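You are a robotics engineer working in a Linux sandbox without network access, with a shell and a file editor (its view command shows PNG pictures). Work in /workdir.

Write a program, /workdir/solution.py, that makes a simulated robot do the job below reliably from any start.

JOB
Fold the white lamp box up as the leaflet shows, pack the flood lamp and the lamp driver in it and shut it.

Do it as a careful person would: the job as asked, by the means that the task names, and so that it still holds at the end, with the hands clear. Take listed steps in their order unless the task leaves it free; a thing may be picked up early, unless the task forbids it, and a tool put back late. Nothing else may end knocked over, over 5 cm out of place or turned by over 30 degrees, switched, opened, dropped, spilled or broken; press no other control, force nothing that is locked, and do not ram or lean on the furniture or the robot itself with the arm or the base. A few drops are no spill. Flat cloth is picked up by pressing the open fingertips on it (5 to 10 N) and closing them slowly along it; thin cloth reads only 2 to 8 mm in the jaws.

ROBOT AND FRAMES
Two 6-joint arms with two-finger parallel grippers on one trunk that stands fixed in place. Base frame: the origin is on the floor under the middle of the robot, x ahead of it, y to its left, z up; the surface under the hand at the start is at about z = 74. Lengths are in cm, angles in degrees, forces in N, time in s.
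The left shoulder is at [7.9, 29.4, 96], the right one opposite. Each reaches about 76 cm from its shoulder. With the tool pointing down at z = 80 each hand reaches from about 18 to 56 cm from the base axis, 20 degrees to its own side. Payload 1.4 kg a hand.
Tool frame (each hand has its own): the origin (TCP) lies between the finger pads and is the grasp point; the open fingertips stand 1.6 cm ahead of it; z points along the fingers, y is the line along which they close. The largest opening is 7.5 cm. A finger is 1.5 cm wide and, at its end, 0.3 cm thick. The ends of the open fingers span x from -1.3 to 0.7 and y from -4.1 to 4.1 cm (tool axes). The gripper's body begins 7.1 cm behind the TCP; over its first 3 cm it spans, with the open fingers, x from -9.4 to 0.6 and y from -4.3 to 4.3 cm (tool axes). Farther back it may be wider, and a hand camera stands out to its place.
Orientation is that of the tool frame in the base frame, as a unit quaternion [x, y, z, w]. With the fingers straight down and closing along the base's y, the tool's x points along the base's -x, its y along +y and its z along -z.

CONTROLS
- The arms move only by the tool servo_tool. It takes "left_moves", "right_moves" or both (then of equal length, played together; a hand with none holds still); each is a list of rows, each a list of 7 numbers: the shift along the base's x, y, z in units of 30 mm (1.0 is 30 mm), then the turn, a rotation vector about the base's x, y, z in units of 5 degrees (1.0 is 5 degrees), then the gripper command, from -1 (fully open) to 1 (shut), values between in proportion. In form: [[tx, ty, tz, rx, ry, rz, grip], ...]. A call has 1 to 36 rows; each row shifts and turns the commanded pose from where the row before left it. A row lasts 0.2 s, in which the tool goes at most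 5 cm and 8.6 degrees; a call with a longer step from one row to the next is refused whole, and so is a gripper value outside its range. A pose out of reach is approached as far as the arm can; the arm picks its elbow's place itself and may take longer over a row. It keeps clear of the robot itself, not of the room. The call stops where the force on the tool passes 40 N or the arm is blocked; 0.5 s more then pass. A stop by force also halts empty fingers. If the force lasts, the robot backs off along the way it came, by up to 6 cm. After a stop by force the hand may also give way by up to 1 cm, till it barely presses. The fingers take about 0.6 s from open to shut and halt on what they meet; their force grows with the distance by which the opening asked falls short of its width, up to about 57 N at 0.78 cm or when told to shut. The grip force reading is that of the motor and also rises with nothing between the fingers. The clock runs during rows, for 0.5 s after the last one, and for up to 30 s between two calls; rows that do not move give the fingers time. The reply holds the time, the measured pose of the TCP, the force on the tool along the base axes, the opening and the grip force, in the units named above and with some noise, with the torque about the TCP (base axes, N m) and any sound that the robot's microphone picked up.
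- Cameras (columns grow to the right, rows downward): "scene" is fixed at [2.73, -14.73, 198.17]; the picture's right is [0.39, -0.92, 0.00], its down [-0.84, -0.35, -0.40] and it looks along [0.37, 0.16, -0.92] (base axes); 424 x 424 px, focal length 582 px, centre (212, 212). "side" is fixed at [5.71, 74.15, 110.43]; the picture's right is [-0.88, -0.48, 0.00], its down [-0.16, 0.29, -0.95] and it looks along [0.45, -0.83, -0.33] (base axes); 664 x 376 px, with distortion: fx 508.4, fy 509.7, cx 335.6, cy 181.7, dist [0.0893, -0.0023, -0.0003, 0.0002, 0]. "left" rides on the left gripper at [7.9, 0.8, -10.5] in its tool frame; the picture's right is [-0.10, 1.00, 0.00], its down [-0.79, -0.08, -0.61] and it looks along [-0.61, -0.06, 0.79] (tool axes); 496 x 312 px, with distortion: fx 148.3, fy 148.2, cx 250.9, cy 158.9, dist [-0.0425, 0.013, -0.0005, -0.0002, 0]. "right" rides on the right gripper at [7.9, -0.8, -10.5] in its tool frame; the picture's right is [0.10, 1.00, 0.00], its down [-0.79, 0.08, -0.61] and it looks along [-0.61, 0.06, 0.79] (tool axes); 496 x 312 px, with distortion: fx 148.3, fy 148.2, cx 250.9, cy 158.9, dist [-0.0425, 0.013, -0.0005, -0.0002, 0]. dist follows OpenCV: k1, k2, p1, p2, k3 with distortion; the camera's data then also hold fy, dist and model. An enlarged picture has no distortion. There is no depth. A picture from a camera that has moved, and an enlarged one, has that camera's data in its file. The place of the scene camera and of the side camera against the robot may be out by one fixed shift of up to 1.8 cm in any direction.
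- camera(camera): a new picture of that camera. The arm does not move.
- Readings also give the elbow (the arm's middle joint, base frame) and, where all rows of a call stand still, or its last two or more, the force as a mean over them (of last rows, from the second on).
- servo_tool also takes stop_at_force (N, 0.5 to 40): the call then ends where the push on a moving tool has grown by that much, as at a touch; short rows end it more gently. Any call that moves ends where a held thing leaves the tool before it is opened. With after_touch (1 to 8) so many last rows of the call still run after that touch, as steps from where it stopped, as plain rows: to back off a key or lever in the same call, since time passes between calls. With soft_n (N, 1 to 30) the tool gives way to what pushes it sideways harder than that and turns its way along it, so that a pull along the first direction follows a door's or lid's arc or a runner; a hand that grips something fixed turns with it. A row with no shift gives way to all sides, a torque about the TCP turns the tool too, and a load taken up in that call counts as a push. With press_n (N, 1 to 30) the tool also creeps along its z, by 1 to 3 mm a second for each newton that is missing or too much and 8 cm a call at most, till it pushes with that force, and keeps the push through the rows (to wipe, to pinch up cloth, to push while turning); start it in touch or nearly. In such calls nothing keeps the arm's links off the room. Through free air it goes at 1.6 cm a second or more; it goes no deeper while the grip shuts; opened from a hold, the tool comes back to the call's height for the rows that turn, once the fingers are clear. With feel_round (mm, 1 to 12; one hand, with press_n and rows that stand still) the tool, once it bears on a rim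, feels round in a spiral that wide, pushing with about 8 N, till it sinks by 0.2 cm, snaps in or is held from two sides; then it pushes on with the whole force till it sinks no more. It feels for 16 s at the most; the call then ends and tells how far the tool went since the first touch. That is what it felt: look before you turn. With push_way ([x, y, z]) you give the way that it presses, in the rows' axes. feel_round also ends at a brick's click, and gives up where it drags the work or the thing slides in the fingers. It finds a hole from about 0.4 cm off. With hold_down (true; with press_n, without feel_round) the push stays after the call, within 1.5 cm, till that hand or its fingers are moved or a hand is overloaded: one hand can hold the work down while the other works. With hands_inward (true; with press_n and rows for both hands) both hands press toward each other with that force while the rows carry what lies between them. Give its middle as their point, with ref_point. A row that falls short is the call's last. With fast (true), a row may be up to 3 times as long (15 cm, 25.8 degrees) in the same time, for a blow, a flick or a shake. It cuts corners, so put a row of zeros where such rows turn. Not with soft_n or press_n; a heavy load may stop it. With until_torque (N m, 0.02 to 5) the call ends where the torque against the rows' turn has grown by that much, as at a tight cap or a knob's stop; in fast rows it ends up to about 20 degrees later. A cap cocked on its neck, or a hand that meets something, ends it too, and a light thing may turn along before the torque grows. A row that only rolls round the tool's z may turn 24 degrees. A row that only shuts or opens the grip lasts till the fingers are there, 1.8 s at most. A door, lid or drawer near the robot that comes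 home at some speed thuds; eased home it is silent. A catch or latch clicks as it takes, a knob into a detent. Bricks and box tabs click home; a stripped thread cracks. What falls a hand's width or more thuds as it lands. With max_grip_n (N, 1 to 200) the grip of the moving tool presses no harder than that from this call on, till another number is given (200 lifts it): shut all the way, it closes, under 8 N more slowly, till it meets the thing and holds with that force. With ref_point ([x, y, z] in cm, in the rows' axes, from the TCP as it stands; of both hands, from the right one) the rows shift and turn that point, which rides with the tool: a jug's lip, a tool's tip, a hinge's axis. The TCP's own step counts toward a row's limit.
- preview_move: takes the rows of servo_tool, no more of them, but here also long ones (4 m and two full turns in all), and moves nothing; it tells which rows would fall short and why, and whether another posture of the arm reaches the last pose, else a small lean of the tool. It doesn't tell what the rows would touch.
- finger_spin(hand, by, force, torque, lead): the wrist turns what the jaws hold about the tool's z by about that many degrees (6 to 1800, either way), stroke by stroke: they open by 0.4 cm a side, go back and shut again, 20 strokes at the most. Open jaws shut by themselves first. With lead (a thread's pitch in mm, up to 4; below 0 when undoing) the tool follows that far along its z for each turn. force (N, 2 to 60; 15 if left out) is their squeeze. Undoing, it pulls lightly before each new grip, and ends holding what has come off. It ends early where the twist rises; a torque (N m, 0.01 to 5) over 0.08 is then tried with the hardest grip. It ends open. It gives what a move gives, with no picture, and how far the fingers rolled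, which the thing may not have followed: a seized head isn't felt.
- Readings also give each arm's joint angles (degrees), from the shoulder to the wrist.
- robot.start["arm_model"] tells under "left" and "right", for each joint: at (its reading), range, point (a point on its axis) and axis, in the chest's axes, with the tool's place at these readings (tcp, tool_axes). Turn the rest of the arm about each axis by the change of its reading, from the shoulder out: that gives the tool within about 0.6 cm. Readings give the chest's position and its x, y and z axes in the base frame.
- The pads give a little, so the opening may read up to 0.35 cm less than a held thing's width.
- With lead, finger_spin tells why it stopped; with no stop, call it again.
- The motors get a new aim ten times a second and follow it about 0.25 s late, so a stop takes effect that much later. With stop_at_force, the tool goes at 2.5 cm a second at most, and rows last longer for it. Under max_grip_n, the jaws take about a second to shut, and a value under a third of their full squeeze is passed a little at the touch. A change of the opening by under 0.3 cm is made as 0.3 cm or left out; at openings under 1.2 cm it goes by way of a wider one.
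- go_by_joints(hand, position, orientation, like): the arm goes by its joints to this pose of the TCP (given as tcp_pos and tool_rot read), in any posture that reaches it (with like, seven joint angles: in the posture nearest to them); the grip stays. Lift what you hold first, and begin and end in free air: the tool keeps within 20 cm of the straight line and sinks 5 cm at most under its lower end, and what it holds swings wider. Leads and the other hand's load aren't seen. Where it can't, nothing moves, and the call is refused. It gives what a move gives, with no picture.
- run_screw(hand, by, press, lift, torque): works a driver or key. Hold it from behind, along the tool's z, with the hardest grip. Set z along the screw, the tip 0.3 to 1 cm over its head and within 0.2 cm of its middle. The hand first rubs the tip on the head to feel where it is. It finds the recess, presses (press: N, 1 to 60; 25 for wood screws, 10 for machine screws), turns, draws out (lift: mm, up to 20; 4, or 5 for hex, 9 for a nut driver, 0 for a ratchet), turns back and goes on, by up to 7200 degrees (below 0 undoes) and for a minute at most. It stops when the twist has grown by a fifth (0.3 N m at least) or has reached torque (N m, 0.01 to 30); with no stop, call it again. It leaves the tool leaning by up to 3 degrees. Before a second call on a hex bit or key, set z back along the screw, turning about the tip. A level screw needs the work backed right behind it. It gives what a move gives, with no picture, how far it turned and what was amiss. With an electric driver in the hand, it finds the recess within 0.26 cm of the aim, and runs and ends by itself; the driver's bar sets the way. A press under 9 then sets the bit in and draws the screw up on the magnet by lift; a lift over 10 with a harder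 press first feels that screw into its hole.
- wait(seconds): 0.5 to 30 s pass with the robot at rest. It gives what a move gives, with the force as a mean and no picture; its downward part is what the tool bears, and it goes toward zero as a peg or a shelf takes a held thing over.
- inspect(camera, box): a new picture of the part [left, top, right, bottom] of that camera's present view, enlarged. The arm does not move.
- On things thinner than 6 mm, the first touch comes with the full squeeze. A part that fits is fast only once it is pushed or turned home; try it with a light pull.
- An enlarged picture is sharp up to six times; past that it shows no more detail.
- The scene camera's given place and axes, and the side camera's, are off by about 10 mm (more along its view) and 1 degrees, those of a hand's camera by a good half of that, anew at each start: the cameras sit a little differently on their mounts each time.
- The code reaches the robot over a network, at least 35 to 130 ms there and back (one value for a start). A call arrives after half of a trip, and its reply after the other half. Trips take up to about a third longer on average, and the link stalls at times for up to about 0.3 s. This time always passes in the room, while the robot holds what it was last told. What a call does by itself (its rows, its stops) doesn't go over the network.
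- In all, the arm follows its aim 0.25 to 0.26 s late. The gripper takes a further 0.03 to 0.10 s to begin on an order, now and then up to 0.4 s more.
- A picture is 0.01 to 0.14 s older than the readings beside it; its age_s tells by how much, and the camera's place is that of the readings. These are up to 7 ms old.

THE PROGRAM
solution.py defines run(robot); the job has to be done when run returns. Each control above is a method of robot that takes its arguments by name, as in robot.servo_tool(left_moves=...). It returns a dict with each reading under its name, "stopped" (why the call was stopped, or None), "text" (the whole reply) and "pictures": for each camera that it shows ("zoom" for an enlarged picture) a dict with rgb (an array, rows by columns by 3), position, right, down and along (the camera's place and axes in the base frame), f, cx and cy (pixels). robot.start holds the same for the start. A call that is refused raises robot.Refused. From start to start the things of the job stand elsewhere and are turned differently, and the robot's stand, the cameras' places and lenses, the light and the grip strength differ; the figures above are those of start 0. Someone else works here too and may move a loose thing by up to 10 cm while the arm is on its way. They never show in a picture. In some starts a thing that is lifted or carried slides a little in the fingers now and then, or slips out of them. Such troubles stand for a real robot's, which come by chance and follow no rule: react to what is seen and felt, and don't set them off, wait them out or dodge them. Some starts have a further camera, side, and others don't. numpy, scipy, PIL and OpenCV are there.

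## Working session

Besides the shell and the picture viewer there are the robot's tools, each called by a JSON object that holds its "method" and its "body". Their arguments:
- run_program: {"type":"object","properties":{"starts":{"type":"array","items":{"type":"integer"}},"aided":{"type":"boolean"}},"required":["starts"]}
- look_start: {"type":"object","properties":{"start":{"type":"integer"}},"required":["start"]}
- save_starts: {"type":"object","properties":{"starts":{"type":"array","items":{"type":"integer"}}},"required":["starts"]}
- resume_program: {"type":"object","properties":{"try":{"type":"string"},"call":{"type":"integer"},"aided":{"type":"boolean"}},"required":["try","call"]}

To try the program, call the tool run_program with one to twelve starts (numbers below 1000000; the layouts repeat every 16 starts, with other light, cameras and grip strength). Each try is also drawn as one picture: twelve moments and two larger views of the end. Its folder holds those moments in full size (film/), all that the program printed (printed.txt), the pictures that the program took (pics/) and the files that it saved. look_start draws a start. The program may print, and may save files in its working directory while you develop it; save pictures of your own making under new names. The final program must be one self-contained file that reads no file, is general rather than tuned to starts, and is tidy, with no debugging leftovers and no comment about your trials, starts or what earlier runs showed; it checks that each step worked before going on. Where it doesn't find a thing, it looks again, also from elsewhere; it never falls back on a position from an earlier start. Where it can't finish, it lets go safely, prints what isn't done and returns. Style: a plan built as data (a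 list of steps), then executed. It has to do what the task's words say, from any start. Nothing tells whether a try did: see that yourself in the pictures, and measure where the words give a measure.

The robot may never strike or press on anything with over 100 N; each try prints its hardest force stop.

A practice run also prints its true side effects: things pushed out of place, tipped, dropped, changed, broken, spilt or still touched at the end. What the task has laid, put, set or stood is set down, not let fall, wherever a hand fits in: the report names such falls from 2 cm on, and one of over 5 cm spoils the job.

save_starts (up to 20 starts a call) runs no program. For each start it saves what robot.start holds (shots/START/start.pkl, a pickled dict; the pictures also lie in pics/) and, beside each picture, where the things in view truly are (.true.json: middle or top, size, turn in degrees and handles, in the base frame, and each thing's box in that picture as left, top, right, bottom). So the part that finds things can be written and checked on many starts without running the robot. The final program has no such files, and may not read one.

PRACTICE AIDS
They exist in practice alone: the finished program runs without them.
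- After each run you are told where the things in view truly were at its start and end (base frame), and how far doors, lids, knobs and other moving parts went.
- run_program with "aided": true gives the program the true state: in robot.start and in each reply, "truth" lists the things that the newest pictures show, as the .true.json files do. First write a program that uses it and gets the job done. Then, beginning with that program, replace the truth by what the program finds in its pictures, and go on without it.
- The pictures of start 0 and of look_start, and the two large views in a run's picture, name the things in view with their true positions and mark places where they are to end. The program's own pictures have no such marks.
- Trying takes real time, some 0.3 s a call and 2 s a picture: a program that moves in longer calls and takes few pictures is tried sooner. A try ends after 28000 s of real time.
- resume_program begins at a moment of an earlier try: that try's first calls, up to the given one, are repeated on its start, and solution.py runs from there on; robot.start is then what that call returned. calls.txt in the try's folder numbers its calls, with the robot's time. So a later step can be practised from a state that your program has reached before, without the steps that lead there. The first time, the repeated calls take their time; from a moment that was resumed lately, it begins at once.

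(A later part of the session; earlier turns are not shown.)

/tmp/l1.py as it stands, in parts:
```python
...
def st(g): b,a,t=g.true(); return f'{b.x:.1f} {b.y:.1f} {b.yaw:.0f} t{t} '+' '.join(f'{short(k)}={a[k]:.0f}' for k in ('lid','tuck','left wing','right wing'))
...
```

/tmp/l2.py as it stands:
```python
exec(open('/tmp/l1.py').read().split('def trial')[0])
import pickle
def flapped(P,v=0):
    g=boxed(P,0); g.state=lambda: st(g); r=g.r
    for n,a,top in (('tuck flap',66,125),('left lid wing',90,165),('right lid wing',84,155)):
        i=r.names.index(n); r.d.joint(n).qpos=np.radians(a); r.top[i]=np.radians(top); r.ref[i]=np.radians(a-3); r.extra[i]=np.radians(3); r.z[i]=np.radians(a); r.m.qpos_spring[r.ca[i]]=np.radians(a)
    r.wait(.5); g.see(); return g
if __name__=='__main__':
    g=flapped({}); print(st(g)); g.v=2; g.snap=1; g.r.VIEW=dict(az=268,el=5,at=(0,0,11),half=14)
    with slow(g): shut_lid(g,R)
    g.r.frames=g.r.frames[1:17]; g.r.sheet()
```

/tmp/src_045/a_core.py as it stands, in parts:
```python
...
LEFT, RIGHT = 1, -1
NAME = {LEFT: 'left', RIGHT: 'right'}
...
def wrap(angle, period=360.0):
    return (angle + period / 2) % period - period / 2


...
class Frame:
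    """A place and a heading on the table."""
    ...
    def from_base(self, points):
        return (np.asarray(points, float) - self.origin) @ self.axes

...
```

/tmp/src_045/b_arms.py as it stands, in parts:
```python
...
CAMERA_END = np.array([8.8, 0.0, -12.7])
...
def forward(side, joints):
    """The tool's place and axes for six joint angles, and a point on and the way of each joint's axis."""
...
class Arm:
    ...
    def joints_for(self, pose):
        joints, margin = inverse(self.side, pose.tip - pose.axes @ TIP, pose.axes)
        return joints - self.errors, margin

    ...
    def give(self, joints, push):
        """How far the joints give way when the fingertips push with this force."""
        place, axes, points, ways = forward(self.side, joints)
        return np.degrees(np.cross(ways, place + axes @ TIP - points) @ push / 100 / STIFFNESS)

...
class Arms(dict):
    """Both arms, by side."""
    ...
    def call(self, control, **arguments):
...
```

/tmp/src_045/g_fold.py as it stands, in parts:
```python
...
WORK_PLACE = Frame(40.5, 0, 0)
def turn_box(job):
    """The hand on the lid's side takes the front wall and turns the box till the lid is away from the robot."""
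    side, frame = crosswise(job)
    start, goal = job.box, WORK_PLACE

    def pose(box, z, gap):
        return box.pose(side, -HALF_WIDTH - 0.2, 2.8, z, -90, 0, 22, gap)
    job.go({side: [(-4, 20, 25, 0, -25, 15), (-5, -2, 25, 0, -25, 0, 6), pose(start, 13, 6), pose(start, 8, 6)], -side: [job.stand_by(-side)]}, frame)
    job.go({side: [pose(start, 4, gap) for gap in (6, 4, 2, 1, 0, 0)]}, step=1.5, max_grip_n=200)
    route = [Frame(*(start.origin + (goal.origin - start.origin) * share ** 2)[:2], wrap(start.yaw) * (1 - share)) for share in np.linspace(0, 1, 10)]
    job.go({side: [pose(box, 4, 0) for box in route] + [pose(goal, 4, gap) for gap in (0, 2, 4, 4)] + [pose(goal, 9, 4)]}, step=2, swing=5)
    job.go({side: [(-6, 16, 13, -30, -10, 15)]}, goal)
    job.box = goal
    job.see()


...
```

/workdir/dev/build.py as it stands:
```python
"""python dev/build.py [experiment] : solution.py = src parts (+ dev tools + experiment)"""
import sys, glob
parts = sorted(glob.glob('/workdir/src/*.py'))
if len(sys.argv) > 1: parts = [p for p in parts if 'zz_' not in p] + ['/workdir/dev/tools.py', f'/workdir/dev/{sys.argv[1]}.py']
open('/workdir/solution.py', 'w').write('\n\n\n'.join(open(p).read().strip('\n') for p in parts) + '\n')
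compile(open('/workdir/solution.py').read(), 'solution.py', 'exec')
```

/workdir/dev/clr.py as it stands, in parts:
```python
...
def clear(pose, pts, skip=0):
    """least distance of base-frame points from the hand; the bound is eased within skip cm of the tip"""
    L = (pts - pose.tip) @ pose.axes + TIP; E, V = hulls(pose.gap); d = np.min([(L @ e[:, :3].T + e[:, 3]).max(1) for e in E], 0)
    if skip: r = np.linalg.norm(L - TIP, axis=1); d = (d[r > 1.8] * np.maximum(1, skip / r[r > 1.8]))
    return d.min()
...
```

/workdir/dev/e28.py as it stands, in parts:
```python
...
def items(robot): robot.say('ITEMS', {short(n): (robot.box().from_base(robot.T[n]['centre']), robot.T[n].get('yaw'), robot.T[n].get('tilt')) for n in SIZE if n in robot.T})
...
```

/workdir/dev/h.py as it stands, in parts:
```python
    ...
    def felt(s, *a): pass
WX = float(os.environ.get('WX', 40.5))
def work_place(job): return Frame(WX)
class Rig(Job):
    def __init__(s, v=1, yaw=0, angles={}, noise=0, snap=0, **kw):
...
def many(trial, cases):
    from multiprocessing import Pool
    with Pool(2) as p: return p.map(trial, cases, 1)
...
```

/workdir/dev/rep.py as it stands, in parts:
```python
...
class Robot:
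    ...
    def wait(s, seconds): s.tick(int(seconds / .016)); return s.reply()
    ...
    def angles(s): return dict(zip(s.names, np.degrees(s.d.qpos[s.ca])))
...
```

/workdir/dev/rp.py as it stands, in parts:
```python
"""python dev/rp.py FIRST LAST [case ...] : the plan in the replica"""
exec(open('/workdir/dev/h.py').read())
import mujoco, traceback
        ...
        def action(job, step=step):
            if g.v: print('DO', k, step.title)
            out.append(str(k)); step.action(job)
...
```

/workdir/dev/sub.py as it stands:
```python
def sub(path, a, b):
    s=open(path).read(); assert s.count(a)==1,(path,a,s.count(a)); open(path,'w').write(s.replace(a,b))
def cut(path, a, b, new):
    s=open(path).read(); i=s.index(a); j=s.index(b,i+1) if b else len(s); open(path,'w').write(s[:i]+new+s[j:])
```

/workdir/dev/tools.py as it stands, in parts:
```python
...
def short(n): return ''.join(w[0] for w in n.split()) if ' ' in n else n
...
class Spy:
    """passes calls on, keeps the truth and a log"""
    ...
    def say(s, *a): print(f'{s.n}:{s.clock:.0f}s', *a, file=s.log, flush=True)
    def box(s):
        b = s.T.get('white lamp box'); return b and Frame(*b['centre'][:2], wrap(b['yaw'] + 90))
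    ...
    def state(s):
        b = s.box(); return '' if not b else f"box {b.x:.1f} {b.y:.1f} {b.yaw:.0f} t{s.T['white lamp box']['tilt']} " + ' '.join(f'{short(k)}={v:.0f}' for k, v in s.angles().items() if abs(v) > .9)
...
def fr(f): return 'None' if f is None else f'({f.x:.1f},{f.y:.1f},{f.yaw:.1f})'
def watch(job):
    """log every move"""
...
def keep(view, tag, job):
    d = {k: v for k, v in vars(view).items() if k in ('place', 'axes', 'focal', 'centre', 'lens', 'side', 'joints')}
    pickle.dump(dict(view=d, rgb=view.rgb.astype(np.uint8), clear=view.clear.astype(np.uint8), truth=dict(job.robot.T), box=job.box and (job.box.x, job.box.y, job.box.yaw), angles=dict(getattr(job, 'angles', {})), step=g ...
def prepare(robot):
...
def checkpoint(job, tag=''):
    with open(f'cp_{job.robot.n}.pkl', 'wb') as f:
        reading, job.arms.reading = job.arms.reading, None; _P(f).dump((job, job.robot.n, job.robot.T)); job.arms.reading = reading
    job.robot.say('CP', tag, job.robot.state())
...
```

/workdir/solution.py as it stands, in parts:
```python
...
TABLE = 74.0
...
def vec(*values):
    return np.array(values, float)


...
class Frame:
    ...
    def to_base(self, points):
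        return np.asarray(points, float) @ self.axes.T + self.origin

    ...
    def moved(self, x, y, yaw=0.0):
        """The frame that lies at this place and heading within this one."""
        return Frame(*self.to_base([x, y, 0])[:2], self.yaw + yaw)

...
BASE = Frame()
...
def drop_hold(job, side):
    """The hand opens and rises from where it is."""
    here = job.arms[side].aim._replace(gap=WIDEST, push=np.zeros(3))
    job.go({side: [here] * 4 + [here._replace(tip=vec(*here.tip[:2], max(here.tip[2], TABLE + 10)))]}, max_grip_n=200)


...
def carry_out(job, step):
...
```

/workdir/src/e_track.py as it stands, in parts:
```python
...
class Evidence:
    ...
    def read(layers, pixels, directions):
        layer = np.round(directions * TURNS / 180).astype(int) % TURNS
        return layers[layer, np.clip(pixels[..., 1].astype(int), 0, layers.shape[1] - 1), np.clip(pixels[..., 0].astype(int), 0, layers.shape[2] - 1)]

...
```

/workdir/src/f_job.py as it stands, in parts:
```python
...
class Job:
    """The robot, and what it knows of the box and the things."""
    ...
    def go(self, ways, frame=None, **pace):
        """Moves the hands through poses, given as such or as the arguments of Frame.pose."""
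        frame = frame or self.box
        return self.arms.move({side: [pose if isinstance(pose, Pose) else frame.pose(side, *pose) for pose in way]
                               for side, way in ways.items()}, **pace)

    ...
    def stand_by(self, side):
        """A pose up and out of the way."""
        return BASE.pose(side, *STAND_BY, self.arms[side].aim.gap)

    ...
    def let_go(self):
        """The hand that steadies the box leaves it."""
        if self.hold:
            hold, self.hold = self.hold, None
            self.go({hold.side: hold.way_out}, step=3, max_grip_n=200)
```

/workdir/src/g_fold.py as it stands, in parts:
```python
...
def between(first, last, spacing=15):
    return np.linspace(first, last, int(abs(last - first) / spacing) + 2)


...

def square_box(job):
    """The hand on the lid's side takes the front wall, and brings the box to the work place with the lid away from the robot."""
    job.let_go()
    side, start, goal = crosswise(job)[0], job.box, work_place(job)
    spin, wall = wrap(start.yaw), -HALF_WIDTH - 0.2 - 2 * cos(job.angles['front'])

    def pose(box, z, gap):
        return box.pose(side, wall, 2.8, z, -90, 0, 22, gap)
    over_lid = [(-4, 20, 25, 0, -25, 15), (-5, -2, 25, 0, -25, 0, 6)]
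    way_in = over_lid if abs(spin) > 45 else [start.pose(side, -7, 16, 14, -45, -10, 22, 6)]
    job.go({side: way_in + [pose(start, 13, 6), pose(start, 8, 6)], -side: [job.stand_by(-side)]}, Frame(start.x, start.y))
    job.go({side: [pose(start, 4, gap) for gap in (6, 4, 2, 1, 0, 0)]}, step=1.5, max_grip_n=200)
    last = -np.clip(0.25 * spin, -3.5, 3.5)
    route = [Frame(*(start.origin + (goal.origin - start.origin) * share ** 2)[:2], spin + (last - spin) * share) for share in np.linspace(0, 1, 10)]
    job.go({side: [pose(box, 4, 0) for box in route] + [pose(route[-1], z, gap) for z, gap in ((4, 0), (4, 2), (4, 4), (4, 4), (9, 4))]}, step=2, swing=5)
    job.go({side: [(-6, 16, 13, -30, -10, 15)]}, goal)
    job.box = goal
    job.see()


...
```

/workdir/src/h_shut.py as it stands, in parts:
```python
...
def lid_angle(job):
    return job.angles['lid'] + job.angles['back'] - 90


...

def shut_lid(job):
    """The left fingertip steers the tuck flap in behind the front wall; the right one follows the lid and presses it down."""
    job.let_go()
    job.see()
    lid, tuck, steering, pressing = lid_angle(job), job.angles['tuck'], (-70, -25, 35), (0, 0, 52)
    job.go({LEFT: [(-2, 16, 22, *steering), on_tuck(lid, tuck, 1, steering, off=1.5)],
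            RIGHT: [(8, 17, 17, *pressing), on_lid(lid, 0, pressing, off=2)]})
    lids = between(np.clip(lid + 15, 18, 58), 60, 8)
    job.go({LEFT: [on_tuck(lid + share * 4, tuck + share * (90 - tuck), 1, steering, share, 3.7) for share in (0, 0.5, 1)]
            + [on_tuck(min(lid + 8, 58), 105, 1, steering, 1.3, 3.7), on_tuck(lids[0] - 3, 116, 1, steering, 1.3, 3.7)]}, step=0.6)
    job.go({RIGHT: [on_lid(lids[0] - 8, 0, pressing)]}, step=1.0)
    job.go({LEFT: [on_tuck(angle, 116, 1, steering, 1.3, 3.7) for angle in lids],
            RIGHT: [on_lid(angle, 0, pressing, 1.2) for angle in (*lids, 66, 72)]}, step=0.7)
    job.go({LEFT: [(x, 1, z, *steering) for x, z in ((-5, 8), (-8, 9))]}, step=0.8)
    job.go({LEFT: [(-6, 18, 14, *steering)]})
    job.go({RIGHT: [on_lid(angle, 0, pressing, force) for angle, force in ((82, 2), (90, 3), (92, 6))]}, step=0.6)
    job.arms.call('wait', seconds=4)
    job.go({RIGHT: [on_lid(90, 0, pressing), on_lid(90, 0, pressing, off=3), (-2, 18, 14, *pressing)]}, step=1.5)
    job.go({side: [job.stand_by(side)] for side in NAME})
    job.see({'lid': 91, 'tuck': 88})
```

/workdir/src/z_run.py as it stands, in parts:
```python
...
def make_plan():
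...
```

```bash
cd /workdir && export OMP_NUM_THREADS=1 && grep -n "LIMIT" dev/rep.py; cat > /tmp/f1.py <<'E'
import glob,sys,types
for f in sorted(glob.glob('/workdir/src/*.py')): exec(compile(open(f).read(), f, 'exec'))
np.set_printoptions(precision=1, suppress=True, linewidth=220)
start={f'{n}_{k}':v for n,s in (('left',1),('right',-1)) for k,v in dict(tcp_pos=[33,21*s,95],tool_rot=[0,1,0,0],finger_gap=7.5,wrist_force=[0,0,0]).items()}
class Dry(Job):
    def __init__(s,box):
        s.arms=Arms(types.SimpleNamespace(start=start)); s.box=box; s.hold=None; s.locked=set(); s.angles=dict.fromkeys(CREASES,0.); s.arms.move=s.move; s.arms.call=lambda *a,**k:0; s.eyes=types.SimpleNamespace(felt=lambda p:0); s.worst=[]
    def see(s,usual=()): s.angles.update(usual)
    def move(s,ways,**k):
        for side,way in ways.items():
            a=s.arms[side]
            for pose in way:
                j,m=a.joints_for(pose); j2=j+a.give(j,pose.push); place,axes,pts,_=forward(side,j2); cam=place+axes@CAMERA_END
                s.worst.append((m,(cam[0]-18.5) if cam[2]<89.5 else 9,j2[2],j))
            a.aim=way[-1]; a.joints=a.joints_for(a.aim)[0]
        return True
plan=make_plan()
for k in (9,10,11,12,13,14,15,16,17,18,19,29,30,31,32):
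    row=[]
    for x in (38.5,40.5,42,43,44):
        w=[]
        for yaw in (-7,0,7):
            job=Dry(Frame(x,0,yaw)); job.angles.update(front=72 if k<14 else 90,back=70 if k<15 else 90, tuck=64*(k>30)); job.angles['left wing']=86*(k>29)
            plan[k].action(job); w+=job.worst
        row.append('%4.0f %4.1f %3.0f'%tuple(min(v[i] for v in w) for i in range(3)))
    print('%2d'%k,' | '.join(row),plan[k].title)
E
python /tmp/f1.py
```

```text
118:                if mg < 4 or w[0] < 22.5 and w[2] < 100 or c[0] < 18.5 and c[2] < 89: text = f'LIMIT {h} {q.round()} wrist {w.round()} cam {c.round()}'
119:                a[h] = (s.aim[h].copy(), np.clip(q, LIMITS[:, 0], LIMITS[:, 1]))
 9    7  0.2  43 |   -1  2.1  14 |   -7  3.5  14 |  -11  4.5  14 |  -15  5.4  14 fold the left back ear in
10    7  0.2 113 |   12  2.1 107 |   15  3.5 102 |   18  4.5  99 |   20  5.4  96 fold the left front ear in
11    7  0.2  43 |   -1  2.1  14 |   -7  3.5  14 |  -11  4.5  14 |  -15  5.4  14 fold the right back ear in
12    7  0.2 113 |   12  2.1 107 |   15  3.5 102 |   18  4.5  99 |   20  5.4  96 fold the right front ear in
13    5  9.0 114 |    9  9.0 110 |   11  9.0 106 |   12  9.0 104 |   13  9.0 101 set the front wall upright
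14   -1  9.0  31 |  -10  9.0  14 |  -12  9.0  14 |  -16  9.0  14 |  -20  9.0  14 set the back wall upright
15   35  2.8 103 |   39  4.8  97 |   42  6.3  92 |   42  7.3  88 |   39  8.3  85 lift the end of the right side wall
16   31  3.4  95 |   33  5.5  88 |   30  7.0  83 |   29  8.0  79 |   27  9.0  75 raise the right side wall
17   24  0.3 114 |   21  0.5 110 |   19  1.1 106 |   21  2.0 104 |   24  2.9 101 crease the top of the right side wall
18   16 -1.5 114 |   21  0.3 110 |   24  1.6 106 |   27  2.5 104 |   29  3.4 101 roll the right side wall over the ears
19   24 -1.9 114 |   21 -0.1 110 |   19  0.2 106 |   21  0.1 104 |   24  0.8 101 lock the right side wall
29   -5  9.0  70 |   -4  9.0  60 |   -4  9.0  50 |   -6  9.0  42 |  -11  9.0  32 fold the left wing in
30   -4  9.0  62 |   -4  9.0  51 |   -4  9.0  39 |   -6  9.0  26 |  -12  9.0  14 fold the tuck flap
31   -5  9.0  70 |   -4  9.0  60 |   -4  9.0  50 |   -6  9.0  42 |  -11  9.0  32 fold the right wing in
32    4  2.9  46 |   -8  4.9  21 |  -11  6.4  14 |  -11  7.4  14 |  -13  8.4  14 shut the lid
```

```bash
cd /workdir && export OMP_NUM_THREADS=1 && python - <<'E'
exec(open('dev/sub.py').read())
p='src/g_fold.py'
cut(p,"def work_place(job):","def square_box",'''WORK_PLACE = Frame(40.3, 0, 0)


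def square(job):
    x, y, _ = WORK_PLACE.from_base(job.box.origin)
    return abs(wrap(job.box.yaw)) < 7 and abs(x) < 1.7 and abs(y) < 3.5


''')
sub(p,"job.box, work_place(job)","job.box, WORK_PLACE")
sub('dev/h.py',"WX = float(os.environ.get('WX', 40.5))\ndef work_place(job): return Frame(WX)\n","WX = 40.3\n")
src=open('/tmp/f1.py').read().split("plan=make_plan()")[0].replace("j2[2],j))","j2[2],j,s.box.from_base(pose.tip)))")
exec(src); plan=make_plan()
for k in (9,14,29,30,31,32):
    for yaw in (-6,0,6):
        job=Dry(Frame(41,0,yaw)); job.angles.update(front=72 if k<14 else 90,back=70 if k<15 else 90, tuck=64*(k>30)); job.angles['left wing']=86*(k>29)
        plan[k].action(job); w=[v for v in job.worst if v[0]<2]
        seen=set(); w=[v for v in w if not (tuple(v[4].round()) in seen or seen.add(tuple(v[4].round())))]
        print(k,yaw,len(w),*[f'{v[0]:.0f}{v[3].round().astype(int)}{v[4].round().astype(int)}' for v in sorted(w,key=lambda v:v[0])[:3]])
E
```

```text
9 -6 1 -1[ 2 92 14 88 44 15][ 8 15  3]
9 0 0
9 6 0
14 -6 0
14 0 0
14 6 3 -9[ -1  93  14  97  25 -22][  7 -16   6] -8[ -1  93  14  96  25 -22][  8 -16   5] 1[  3  89  24  81  24 -12][  8 -12   4]
29 -6 2 -2[  -3   53   75   81   17 -120][ 4 16 12] 2[  -1   62   61   82   17 -116][ 8 15 10]
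29 0 0
29 6 1 -1[  -2   55   71   82   17 -119][  5 -16  12]
30 -6 0
30 0 0
30 6 1 -1[  -2   55   71   82   17 -119][  5 -16  12]
31 -6 0
31 0 0
31 6 2 -2[  -3   53   75   81   17 -120][  4 -16  12] 2[  -1   62   61   82   17 -116][  8 -15  10]
32 -6 0
32 0 0
32 6 1 -6[  0  70  24  94  38 -10][  8 -17  17]
```

```bash
cd /workdir && export OMP_NUM_THREADS=1 && python - <<'E'
exec(open('dev/sub.py').read())
p='src/h_shut.py'
cut(p,"def shut_lid(job):","",'''def shut_lid(job):
    """The left fingertip steers the tuck flap in behind the front wall; the right one follows the lid and presses it down.

    The two stay in one line, so that they do not turn the box.
    """
    job.let_go()
    job.see()
    lid, tuck = lid_angle(job), job.angles['tuck']
    steering, pressing = (-70, -25, 35), (0, 0, 50)
    steer, follow = partial(on_tuck, y=SHUT_Y, posture=steering, radius=3.7), partial(on_lid, y=-SHUT_Y, posture=pressing)
    lids = between(np.clip(lid + 15, 18, 58), 60, 8)
    job.go({LEFT: [(-2, 16, 22, *steering), steer(lid, tuck, off=1.5)], RIGHT: [(7, 17, 17, *pressing), follow(lid, off=2)]})
    job.go({LEFT: [steer(lid + share * 4, tuck + share * (90 - tuck), force=share) for share in (0, 0.5, 1)]
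            + [steer(min(lid + 8, 58), 105, force=1.3), steer(lids[0] - 3, 116, force=1.3)]}, step=0.6)
    job.go({RIGHT: [follow(lids[0] - 8)]}, step=1.0)
    job.go({LEFT: [steer(angle, 116, force=1.3) for angle in lids], RIGHT: [follow(angle, force=1.2) for angle in (*lids, 66, 72)]}, step=0.7)
    job.go({LEFT: [(x, SHUT_Y, z, *steering) for x, z in ((-5, 8), (-8, 9))]}, step=0.8)
    job.go({LEFT: [(-6, 18, 14, *steering)]})
    job.go({RIGHT: [follow(angle, force=force) for angle, force in ((82, 2), (90, 3), (92, 6))]}, step=0.6)
    job.arms.call('wait', seconds=4)
    job.go({RIGHT: [follow(90), follow(90, off=3), (-2, 18, 14, *pressing)]}, step=1.5)
    job.go({side: [job.stand_by(side)] for side in NAME})
    job.see({'lid': 91, 'tuck': 88})


SHUT_Y = -1
''')
E
cat > /tmp/l3.py <<'E'
exec(open('/tmp/l2.py').read().split("if __name__")[0])
def trial(a):
    global SHUT_Y
    P,SHUT_Y=a
    g=flapped(P); hits=set(); go=g.go
    def go2(*a,**k):
        r=go(*a,**k); hits.update(k for k in g.r.hits if all(x.startswith(('left ','right ')) and x not in rep.PAN for x in k)); return r
    g.go=go2; shut_lid(g); g.r.wait(3); return st(g), hits, [t for t in g.limits if 'LIM' in t][:1]
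for y in (-2.5,-1,0.5):
    print(y)
    for r in many(trial,[(P,y) for P in VAR2]): print(' ',*r)
E
time python /tmp/l3.py
```

```text
-2.5
  40.5 0.0 0 t0 lid=91 tuck=88 lw=90 rw=88 set() []
  40.5 0.0 0 t0 lid=92 tuck=88 lw=90 rw=88 set() []
  40.5 0.0 0 t0 lid=91 tuck=88 lw=90 rw=88 set() []
  40.5 0.0 0 t0 lid=93 tuck=86 lw=90 rw=88 set() []
  40.5 0.0 0 t0 lid=91 tuck=88 lw=90 rw=88 set() []
  40.5 0.0 0 t0 lid=91 tuck=88 lw=90 rw=88 set() []
  40.5 -0.0 0 t0 lid=91 tuck=88 lw=90 rw=88 set() []
  40.5 0.0 0 t0 lid=91 tuck=88 lw=90 rw=88 set() []
  40.5 0.0 0 t0 lid=91 tuck=88 lw=90 rw=88 set() []
  40.5 0.0 0 t0 lid=91 tuck=88 lw=90 rw=88 set() []
-1
  40.5 0.0 0 t0 lid=91 tuck=88 lw=90 rw=88 set() []
  40.5 0.0 0 t0 lid=92 tuck=88 lw=90 rw=88 set() []
  40.5 0.0 0 t0 lid=91 tuck=88 lw=90 rw=88 set() []
  40.5 0.0 0 t0 lid=93 tuck=86 lw=90 rw=88 set() []
  40.5 0.0 0 t0 lid=91 tuck=88 lw=90 rw=88 set() []
  40.5 0.0 0 t0 lid=91 tuck=88 lw=90 rw=88 set() []
  40.5 0.0 0 t0 lid=91 tuck=88 lw=90 rw=88 set() []
  40.5 0.0 0 t0 lid=91 tuck=88 lw=90 rw=88 set() []
  40.5 0.0 0 t0 lid=91 tuck=88 lw=90 rw=88 set() []
  40.5 0.0 0 t0 lid=91 tuck=88 lw=90 rw=88 set() []
0.5
  40.5 0.0 0 t0 lid=91 tuck=88 lw=90 rw=88 set() []
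  40.5 0.0 0 t0 lid=91 tuck=88 lw=90 rw=88 set() []
  40.5 0.0 0 t0 lid=91 tuck=88 lw=90 rw=88 set() []
  40.5 0.0 0 t0 lid=92 tuck=87 lw=90 rw=88 set() []
  40.5 0.0 0 t0 lid=91 tuck=88 lw=90 rw=88 set() []
  40.5 0.0 0 t0 lid=92 tuck=88 lw=90 rw=88 set() []
  40.5 0.0 0 t0 lid=91 tuck=88 lw=90 rw=88 set() []
  40.5 0.0 0 t0 lid=91 tuck=88 lw=90 rw=88 set() []
  40.5 0.0 0 t0 lid=91 tuck=88 lw=90 rw=88 set() []
  40.5 0.0 0 t0 lid=91 tuck=88 lw=90 rw=88 set() []
real	1m14.563s
user	2m22.857s
sys	0m0.195s
```

```bash
cd /workdir && export OMP_NUM_THREADS=1 && cat > dev/e32a.py <<'E'
def run(robot):
    robot = Spy(robot); job = Job(robot); watch(job); job.box = Frame(40.3, 0, 0); job.see = lambda *a: None
    job.angles.update(front=90, back=90, tuck=64)
    shut_lid(job)
E
python dev/build.py e32a
```

```text
(no output)
```

{"method": "run_program", "body": {"starts": [1], "aided": true}}

```text
start 1: the program ran to its end; ended at 30 s after 10 calls; force stops 0; side effects: none; picture: runs/046_start1/film.png
truly, at the start (base frame, cm): white lamp box middle [42.6, -12.1, 74.1], turned -43.0 degrees; flood lamp middle [54.2, 28.6, 75.2], turned 172.0 degrees; white lamp box inside top [42.9, -11.8, 74.2], turned -43.0 degrees; lamp driver middle [54.9, -35.1, 74.9], turned -62.0 degrees; white lamp box front wall middle [37.0, -18.1, 74.1], turned to 0.0 degrees (shut 90.0, open 0.0); red lead middle [37.9, 66.9, 74.3]; red plug middle [47.2, 64.6, 74.6], turned -90.0 degrees; white lamp box right front ear middle [44.8, -25.2, 74.1], turned to -0.0 degrees (shut 90.0, open 0.0); white lamp box left front ear middle [29.4, -10.7, 74.1], turned to -0.0 degrees (shut 90.0, open 0.0); red plug middle [47.2, 69.3, 74.6], turned -90.0 degrees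; white lamp box right outer wall middle [51.1, -20.2, 74.1], turned to -0.0 degrees (shut 90.0, open 0.0); white lamp box right wall top middle [53.6, -22.5, 74.1], turned to -0.0 degrees (shut 90.0, open 0.0); white lamp box left outer wall middle [34.1, -4.1, 74.1], turned to -0.0 degrees (shut 90.0, open 0.0); white lamp box right inner wall middle [55.9, -24.7, 74.1], turned to -0.0 degrees (shut 90.0, open 0.0); white lamp box left wall top middle [31.7, -1.8, 74.1], turned to -0.0 degrees (shut 90.0, open 0.0); white lamp box back wall middle [48.3, -6.2, 74.1], turned to -0.0 degrees (shut 90.0, open 0.0)
truly, at the end (base frame, cm): white lamp box middle [42.6, -12.1, 74.1], turned -43.0 degrees; flood lamp middle [54.2, 28.6, 75.2], turned 172.0 degrees; white lamp box inside top [42.9, -11.8, 74.2], turned -43.0 degrees; lamp driver middle [54.9, -35.1, 74.9], turned -62.0 degrees; white lamp box front wall middle [37.0, -18.1, 74.1], turned to 0.0 degrees (shut 90.0, open 0.0); white lamp box right front ear middle [44.8, -25.2, 74.1], turned to -0.0 degrees (shut 90.0, open 0.0); white lamp box left front ear middle [29.4, -10.7, 74.1], turned to -0.0 degrees (shut 90.0, open 0.0); white lamp box right outer wall middle [51.1, -20.2, 74.1], turned to -0.0 degrees (shut 90.0, open 0.0); white lamp box left outer wall middle [34.1, -4.1, 74.1], turned to -0.0 degrees (shut 90.0, open 0.0); white lamp box right wall top middle [53.6, -22.5, 74.1], turned to -0.0 degrees (shut 90.0, open 0.0); white lamp box left wall top middle [31.7, -1.8, 74.1], turned to -0.0 degrees (shut 90.0, open 0.0); white lamp box left lid wing middle [46.6, 6.7, 74.1], turned to 0.0 degrees (shut 90.0, open 0.0); white lamp box left inner wall middle [29.4, 0.4, 74.1], turned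 to -0.0 degrees (shut 90.0, open 0.0); white lamp box right inner wall middle [55.9, -24.7, 74.1], turned to -0.0 degrees (shut 90.0, open 0.0); white lamp box left back ear middle [40.5, 1.0, 74.1], turned to 0.0 degrees (shut 90.0, open 0.0); white lamp box back wall middle [48.3, -6.2, 74.1], turned to -0.0 degrees (shut 90.0, open 0.0)
truly, parts that move: white lamp box front wall turns from 90 (shut) to 0 (open) degrees: 0 at the start, 0 to 0 on the way, 0 at the end; white lamp box right front ear turns from 90 (shut) to 0 (open) degrees: -0 at the start, -0 to -0 on the way, -0 at the end; white lamp box left front ear turns from 90 (shut) to 0 (open) degrees: -0 at the start, -0 to -0 on the way, -0 at the end; white lamp box right outer wall turns from 90 (shut) to 0 (open) degrees: -0 at the start, -0 to -0 on the way, -0 at the end; white lamp box right wall top turns from 90 (shut) to 0 (open) degrees: -0 at the start, -0 to -0 on the way, -0 at the end; white lamp box left outer wall turns from 90 (shut) to 0 (open) degrees: -0 at the start, -0 to -0 on the way, -0 at the end; white lamp box right inner wall turns from 90 (shut) to 0 (open) degrees: -0 at the start, -0 to -0 on the way, -0 at the end; white lamp box left wall top turns from 90 (shut) to 0 (open) degrees: -0 at the start, -0 to -0 on the way, -0 at the end
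```

```bash
cd /workdir && ls runs | tail -2; cut -c1-260 runs/046*/log.txt | sed 's/box .*//'
```

```text
045_start7
046_start1
1:4s   l[ 3.  -1.4 19.8]e[ 0.3 -0.4  0.2]F[-1  2 -1] r[ 7.5 -0.9 13.9]e[-0.1  0.1  0.1]F[-1  0  1] 
2:8s   l[-0.1 -0.8 13.8]e[0.5 0.2 0. ]F[1 1 1] 
3:9s   r[ 4.4 -1.1 13.7]e[ 0.2 -0.1 -0.1]F[3 1 0] 
4:13s   l[-3.  -1.3  8.4]e[ 1.3 -0.3  0.8]F[0 0 1] r[-2.  -1.2  8.5]e[-0.1 -0.2 -0.5]F[0 1 0] 
5:15s   l[-8.2 -0.6  8.7]e[-0.2  0.4 -0.3]F[ 2 -1  0] 
6:17s   l[-5.8 18.2 13.9]e[ 0.2  0.2 -0.1]F[0 0 0] 
7:19s   r[-2.7 -2.3  4.1]e[-0.3 -1.3 -2.4]F[0 0 1] 
9:27s   r[ -2.1 -18.1  14. ]e[-0.1 -0.1 -0. ]F[-2  1  0] 
10:30s   l[-8.1 24.  15.9]e[ 0.2 -0.  -0.1]F[-1  1  0] r[ -8.6 -23.8  16.1]e[-0.3  0.2  0.1]F[1 0 0] 
```

```bash
cd /workdir && export OMP_NUM_THREADS=1 && cat > src/zz_run.py <<'E'
def leave(job):
    """Sets down what is carried, lets go and draws both hands clear."""
    with suppress(Trouble):
        job.let_go()
    for side, arm in job.arms.items():
        with suppress(Trouble):
            if arm.gap > arm.aim.gap + 2:
                job.go({side: [arm.aim._replace(tip=vec(*arm.aim.tip[:2], TABLE + 0.8))]}, step=0.5, stop_at_force=10)
            drop_hold(job, side)
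            job.go({side: [job.stand_by(side)]})


def run(robot):
    job, plan = Job(robot), make_plan()
    for number, step in enumerate(plan):
        try:
            carry_out(job, step)
        except Trouble as trouble:
            leave(job)
            print(f'Stopped: {trouble}. Not done:', '; '.join(later.title for later in plan[number:]))
            return
    print('The box is folded up, packed and shut.')
E
cat > dev/e32.py <<'E'
import traceback
_see, _agrees = Job.see, Fit.agrees
def agrees(fit):
    ok = _agrees(fit); QUAL.append(f'{fit.quality[0]:.3f}/{fit.quality[1]:.2f}' + ('' if ok else '!'))
    for p in fit.pictures: keep(p.view, NAME[p.view.side] + str(len(QUAL)), JOB)
    return ok
Fit.agrees = agrees
def logged_see(job, *a, **k):
    r = job.robot; QUAL.clear(); true = r.box()
    if true and not hasattr(job, 'gauge'): job.gauge = Frame(*job.box.to_base(true.from_base(BASE.origin))[:2], job.box.yaw - true.yaw)
    try: _see(job, *a, **k)
    finally:
        true = r.box()
        if true:
            t = job.gauge.moved(true.x, true.y, true.yaw); A = r.angles(); d = {n: job.angles[n] - A[n] for n in A}
            for s in NAME.values():
                if s + ' top' in d and s + ' inner' in d: d[s + ' inner'] += d.pop(s + ' top')
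            r.say('SAW', fr(job.box), f'err {job.box.x - t.x:.1f} {job.box.y - t.y:.1f} {wrap(job.box.yaw - t.yaw):.1f}', *[f'{short(n)}{v:+.0f}' for n, v in d.items() if abs(v) > 4.5], *QUAL); r.say('SEE', r.state())
        else: r.say('SAW', fr(job.box), *[f'{short(n)}:{v:.0f}' for n, v in job.angles.items() if abs(v) > 4.5], *QUAL)
Job.see = logged_see; QUAL = []
def drive(robot, job, first=0, last=99):
    global JOB; JOB = job
    plan = make_plan(); titles = [s.title for s in plan]
    def logged(step, k):
        def action(job):
            robot.say('DO', k, step.title); robot.step = k; sabotage(job, k, step); step.action(job)
        return step._replace(action=action, needs=tuple(logged(n, k) for n in step.needs))
    for k, step in list(enumerate(plan))[first:last]:
        try:
            carry_out(job, logged(step, k))
        except Trouble as t:
            robot.say('FAILED', k, step.title, t, robot.state()); checkpoint(job, 'failed'); return
        except Exception:
            robot.say('CRASH', traceback.format_exc()); return
        if k == 0: robot.say('blank', fr(job.box), 'true', fr(robot.box()), 'edge', job.table.edge, 'goal', fr(job.goal), len(job.eyes.sightings), {short(n): (fr(i.frame), robot.T.get(n, {}).get('centre')) for n, i in job.items.items()})
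        if k in (3, 8, 12, 19, 26, 28, 31): checkpoint(job, f'after {k}')
    robot.say('ALL DONE', robot.state())
def sabotage(job, k, step): pass
def run(robot):
    robot = Spy(robot); job = Job(robot); watch(job); drive(robot, job)
E
sed -i "s/f'v_{job.robot.n:03d}_{tag}.pkl'/f'v_{job.robot.n:03d}_{tag}.pkl'/" dev/tools.py; python dev/build.py e32; python -m pyflakes solution.py 2>/dev/null | head
```

```text
(no output)
```

{"method": "run_program", "body": {"starts": [0,3,5,6,8,9,10,11,12,13,15], "aided": true}}

```text
start 0: the program ran to its end; ended at 533 s after 275 calls; force stops 1, the hardest at 40 N; side effects: none; picture: runs/047_start0/film.png
truly, at the start (base frame, cm): white lamp box middle [44.1, 5.0, 74.1], turned -27.0 degrees; flood lamp middle [42.2, 34.8, 75.2], turned 115.0 degrees; white lamp box inside top [44.3, 5.4, 74.2], turned -27.0 degrees; lamp driver middle [49.5, -24.1, 74.9], turned 42.0 degrees; white lamp box left back ear middle [38.3, 16.9, 74.1], turned to 0.0 degrees (shut 90.0, open 0.0); white lamp box left lid wing middle [42.5, 24.2, 74.1], turned to 0.0 degrees (shut 90.0, open 0.0); white lamp box left inner wall middle [27.8, 13.2, 74.1], turned to -0.0 degrees (shut 90.0, open 0.0); white lamp box left wall top middle [30.7, 11.8, 74.1], turned to -0.0 degrees (shut 90.0, open 0.0); white lamp box left outer wall middle [33.7, 10.3, 74.1], turned to -0.0 degrees (shut 90.0, open 0.0); white lamp box front wall middle [40.4, -2.3, 74.1], turned to 0.0 degrees (shut 90.0, open 0.0); white lamp box left front ear middle [31.1, 2.6, 74.1], turned to -0.0 degrees (shut 90.0, open 0.0); white lamp box back wall middle [47.8, 12.4, 74.1], turned to -0.0 degrees (shut 90.0, open 0.0); white lamp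 box lid middle [51.4, 19.6, 74.1], turned to -0.0 degrees (shut 90.0, open 0.0); white lamp box right front ear middle [50.0, -6.9, 74.1], turned to -0.0 degrees (shut 90.0, open 0.0); white lamp box tuck flap middle [54.9, 26.5, 74.1], turned to -0.0 degrees (shut 90.0, open 0.0); white lamp box right outer wall middle [54.6, -0.2, 74.1], turned to -0.0 degrees (shut 90.0, open 0.0)
truly, at the end (base frame, cm): white lamp box middle [39.0, -0.1, 74.1], turned -90.0 degrees; flood lamp middle [39.2, 2.0, 75.4], turned 177.0 degrees; white lamp box inside top [39.4, -0.1, 74.2], turned -90.0 degrees; lamp driver middle [39.1, -3.6, 75.1], turned 0.0 degrees; white lamp box right wall top middle [39.1, -8.4, 80.3], turned to 92.6 degrees (shut 90.0, open 0.0); white lamp box right lid wing middle [44.3, -10.1, 85.4], turned to -0.9 degrees (shut 90.0, open 0.0); white lamp box right front ear middle [36.3, -8.4, 77.0], turned to 89.5 degrees (shut 90.0, open 0.0); white lamp box right outer wall middle [39.1, -8.7, 77.2], turned to 89.6 degrees (shut 90.0, open 0.0); white lamp box right inner wall middle [39.1, -8.1, 77.3], turned to 86.8 degrees (shut 90.0, open 0.0); white lamp box right back ear middle [42.0, -8.4, 77.0], turned to 89.5 degrees (shut 90.0, open 0.0); white lamp box left lid wing middle [44.1, 10.0, 85.4], turned to -0.3 degrees (shut 90.0, open 0.0); white lamp box lid middle [44.2, 0.0, 85.3], turned to -0.1 degrees (shut 90.0, open 0.0); white lamp box front wall middle [34.0, -0.1, 77.2], turned to 91.2 degrees (shut 90.0, open 0.0); white lamp box tuck flap middle [44.2, 0.0, 93.1], turned to 0.5 degrees (shut 90.0, open 0.0); white lamp box left wall top middle [39.0, 8.3, 80.3], turned to 90.5 degrees (shut 90.0, open 0.0); white lamp box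 left front ear middle [36.2, 8.3, 77.0], turned to 89.5 degrees (shut 90.0, open 0.0)
truly, parts that move: white lamp box left back ear turns from 90 (shut) to 0 (open) degrees: 0 at the start, -33.7 to 166.5 on the way, 89.4 at the end; white lamp box left lid wing turns from 90 (shut) to 0 (open) degrees: 0 at the start, -0.3 to 0.1 on the way, -0.3 at the end; white lamp box left inner wall turns from 90 (shut) to 0 (open) degrees: -0 at the start, -0 to 106.3 on the way, 88.8 at the end; white lamp box left wall top turns from 90 (shut) to 0 (open) degrees: -0 at the start, -0.1 to 100.3 on the way, 90.5 at the end; white lamp box left outer wall turns from 90 (shut) to 0 (open) degrees: -0 at the start, -0.1 to 90.5 on the way, 89.6 at the end; white lamp box front wall turns from 90 (shut) to 0 (open) degrees: 0 at the start, 0 to 153.2 on the way, 91.2 at the end; white lamp box left front ear turns from 90 (shut) to 0 (open) degrees: -0 at the start, -27.5 to 172 on the way, 89.5 at the end; white lamp box back wall turns from 90 (shut) to 0 (open) degrees: -0 at the start, -0 to 154.4 on the way, 89.8 at the end

start 3: the program ran to its end; ended at 248 s after 126 calls; force stops 0; side effects: sales box is still touched; picture: runs/047_start3/film.png
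truly, at the start (base frame, cm): white lamp box middle [31.5, 3.3, 74.1], turned -66.0 degrees; flood lamp middle [40.8, 31.5, 75.2], turned 168.0 degrees; white lamp box inside top [31.8, 3.5, 74.2], turned -66.0 degrees; lamp driver middle [44.3, -39.6, 74.9], turned -80.0 degrees; white lamp box left outer wall middle [26.7, 14.0, 74.1], turned to -0.0 degrees (shut 90.0, open 0.0); white lamp box right inner wall middle [39.0, -13.3, 74.1], turned to -0.0 degrees (shut 90.0, open 0.0); white lamp box left back ear middle [34.4, 16.3, 74.1], turned to 0.0 degrees (shut 90.0, open 0.0); white lamp box right wall top middle [37.6, -10.4, 74.1], turned to -0.0 degrees (shut 90.0, open 0.0); white lamp box left wall top middle [25.3, 17.0, 74.1], turned to -0.0 degrees (shut 90.0, open 0.0); white lamp box back wall middle [39.0, 6.7, 74.1], turned to -0.0 degrees (shut 90.0, open 0.0); white lamp box right outer wall middle [36.3, -7.3, 74.1], turned to -0.0 degrees (shut 90.0, open 0.0); white lamp box right front ear middle [28.5, -9.6, 74.1], turned to -0.0 degrees (shut 90.0, open 0.0); white lamp box left front ear middle [19.8, 9.7, 74.1], turned to -0.0 degrees (shut 90.0, open 0.0); white lamp box left inner wall middle [24.0, 20.0, 74.1], turned to -0.0 degrees (shut 90.0, open 0.0); white lamp box front wall middle [24.0, 0.0, 74.1], turned to 0.0 degrees (shut 90.0, open 0.0); white lamp box left lid wing middle [42.2, 19.2, 74.1], turned to 0.0 degrees (shut 90.0, open 0.0)
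truly, at the end (base frame, cm): white lamp box middle [38.4, -0.4, 74.1], turned -91.0 degrees; flood lamp middle [39.7, 33.2, 75.2], turned 180.0 degrees; white lamp box inside top [38.8, -0.4, 74.2], turned -91.0 degrees; lamp driver middle [44.3, -39.6, 74.9], turned -80.0 degrees; white lamp box front wall middle [33.1, -0.2, 77.2], turned to 86.4 degrees (shut 90.0, open 0.0); white lamp box right front ear middle [32.9, -10.8, 77.0], turned to -0.6 degrees (shut 90.0, open 0.0); white lamp box left wall top middle [38.8, 14.6, 74.1], turned to -0.0 degrees (shut 90.0, open 0.0); white lamp box left inner wall middle [38.9, 17.9, 74.1], turned to -0.0 degrees (shut 90.0, open 0.0); white lamp box right outer wall middle [38.1, -12.1, 74.1], turned to 0.3 degrees (shut 90.0, open 0.0); white lamp box left back ear middle [43.6, 9.9, 77.1], turned to 20.0 degrees (shut 90.0, open 0.0); white lamp box left outer wall middle [38.7, 11.3, 74.1], turned to 0.0 degrees (shut 90.0, open 0.0); white lamp box left lid wing middle [45.8, 9.5, 85.2], turned to -1.0 degrees (shut 90.0, open 0.0); white lamp box back wall middle [44.1, -0.5, 77.2], turned to 80.0 degrees (shut 90.0, open 0.0); white lamp box left front ear middle [33.4, 10.3, 77.0], turned to -0.6 degrees (shut 90.0, open 0.0); white lamp box right back ear middle [44.4, -11.0, 76.9], turned to -16.1 degrees (shut 90.0, open 0.0); white lamp box right wall top middle [38.0, -15.4, 74.1], turned to 0.0 degrees (shut 90.0, open 0.0)
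truly, parts that move: white lamp box left outer wall turns from 90 (shut) to 0 (open) degrees: -0 at the start, -0 to 0.3 on the way, 0 at the end; white lamp box right inner wall turns from 90 (shut) to 0 (open) degrees: -0 at the start, -0 to -0 on the way, -0 at the end; white lamp box left back ear turns from 90 (shut) to 0 (open) degrees: 0 at the start, -36 to 22.3 on the way, 20 at the end; white lamp box right wall top turns from 90 (shut) to 0 (open) degrees: -0 at the start, -0 to -0 on the way, 0 at the end; white lamp box left wall top turns from 90 (shut) to 0 (open) degrees: -0 at the start, -0 to -0 on the way, -0 at the end; white lamp box back wall turns from 90 (shut) to 0 (open) degrees: -0 at the start, -0 to 155 on the way, 80 at the end; white lamp box right outer wall turns from 90 (shut) to 0 (open) degrees: -0 at the start, -0.1 to 0.4 on the way, 0.3 at the end; white lamp box right front ear turns from 90 (shut) to 0 (open) degrees: -0 at the start, -11.8 to 0.1 on the way, -0.6 at the end

start 5: the program ran to its end; ended at 53 s after 53 calls; force stops 0; side effects: none; picture: runs/047_start5/film.png
truly, at the start (base frame, cm): white lamp box middle [37.8, -17.8, 74.1], turned -47.0 degrees; flood lamp middle [41.4, 29.4, 75.2], turned 81.0 degrees; white lamp box inside top [38.1, -17.5, 74.2], turned -47.0 degrees; lamp driver middle [54.8, -50.3, 74.9], turned -106.0 degrees; white lamp box front wall middle [31.8, -23.4, 74.1], turned to 0.0 degrees (shut 90.0, open 0.0); white lamp box left front ear middle [24.7, -15.5, 74.1], turned to -0.0 degrees (shut 90.0, open 0.0); white lamp box right front ear middle [39.1, -31.0, 74.1], turned to -0.0 degrees (shut 90.0, open 0.0); white lamp box left outer wall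 middle [29.9, -9.2, 74.1], turned to -0.0 degrees (shut 90.0, open 0.0); white lamp box right outer wall middle [45.8, -26.4, 74.1], turned to -0.0 degrees (shut 90.0, open 0.0); white lamp box back wall middle [43.8, -12.2, 74.1], turned to -0.0 degrees (shut 90.0, open 0.0); white lamp box left wall top middle [27.6, -6.8, 74.1], turned to -0.0 degrees (shut 90.0, open 0.0); white lamp box right wall top middle [48.0, -28.8, 74.1], turned to -0.0 degrees (shut 90.0, open 0.0); red lead middle [32.9, 56.9, 74.3]; red plug middle [42.2, 54.6, 74.6], turned -90.0 degrees; white lamp box left back ear middle [36.5, -4.6, 74.1], turned to 0.0 degrees (shut 90.0, open 0.0); white lamp box right back ear middle [50.9, -20.1, 74.1], turned to 0.0 degrees (shut 90.0, open 0.0)
truly, at the end (base frame, cm): white lamp box middle [37.8, -17.8, 74.1], turned -47.0 degrees; flood lamp middle [41.4, 29.4, 75.2], turned 81.0 degrees; white lamp box inside top [38.1, -17.5, 74.2], turned -47.0 degrees; lamp driver middle [54.8, -50.3, 74.9], turned -106.0 degrees; white lamp box right inner wall middle [50.3, -31.2, 74.1], turned to -0.0 degrees (shut 90.0, open 0.0); white lamp box right wall top middle [48.0, -28.8, 74.1], turned to -0.0 degrees (shut 90.0, open 0.0); white lamp box right front ear middle [39.1, -31.0, 74.1], turned to -0.0 degrees (shut 90.0, open 0.0); white lamp box right outer wall middle [45.8, -26.4, 74.1], turned to -0.0 degrees (shut 90.0, open 0.0); white lamp box right back ear middle [50.9, -20.1, 74.1], turned to 0.0 degrees (shut 90.0, open 0.0); white lamp box left lid wing middle [43.0, 0.7, 74.1], turned to 0.0 degrees (shut 90.0, open 0.0); white lamp box front wall middle [31.8, -23.4, 74.1], turned to 0.0 degrees (shut 90.0, open 0.0); white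 lamp box left back ear middle [36.5, -4.6, 74.1], turned to 0.0 degrees (shut 90.0, open 0.0); white lamp box left inner wall middle [25.4, -4.4, 74.1], turned to -0.0 degrees (shut 90.0, open 0.0); white lamp box right lid wing middle [56.7, -14.1, 74.1], turned to 0.0 degrees (shut 90.0, open 0.0); white lamp box left wall top middle [27.6, -6.8, 74.1], turned to -0.0 degrees (shut 90.0, open 0.0); white lamp box back wall middle [43.8, -12.2, 74.1], turned to -0.0 degrees (shut 90.0, open 0.0)
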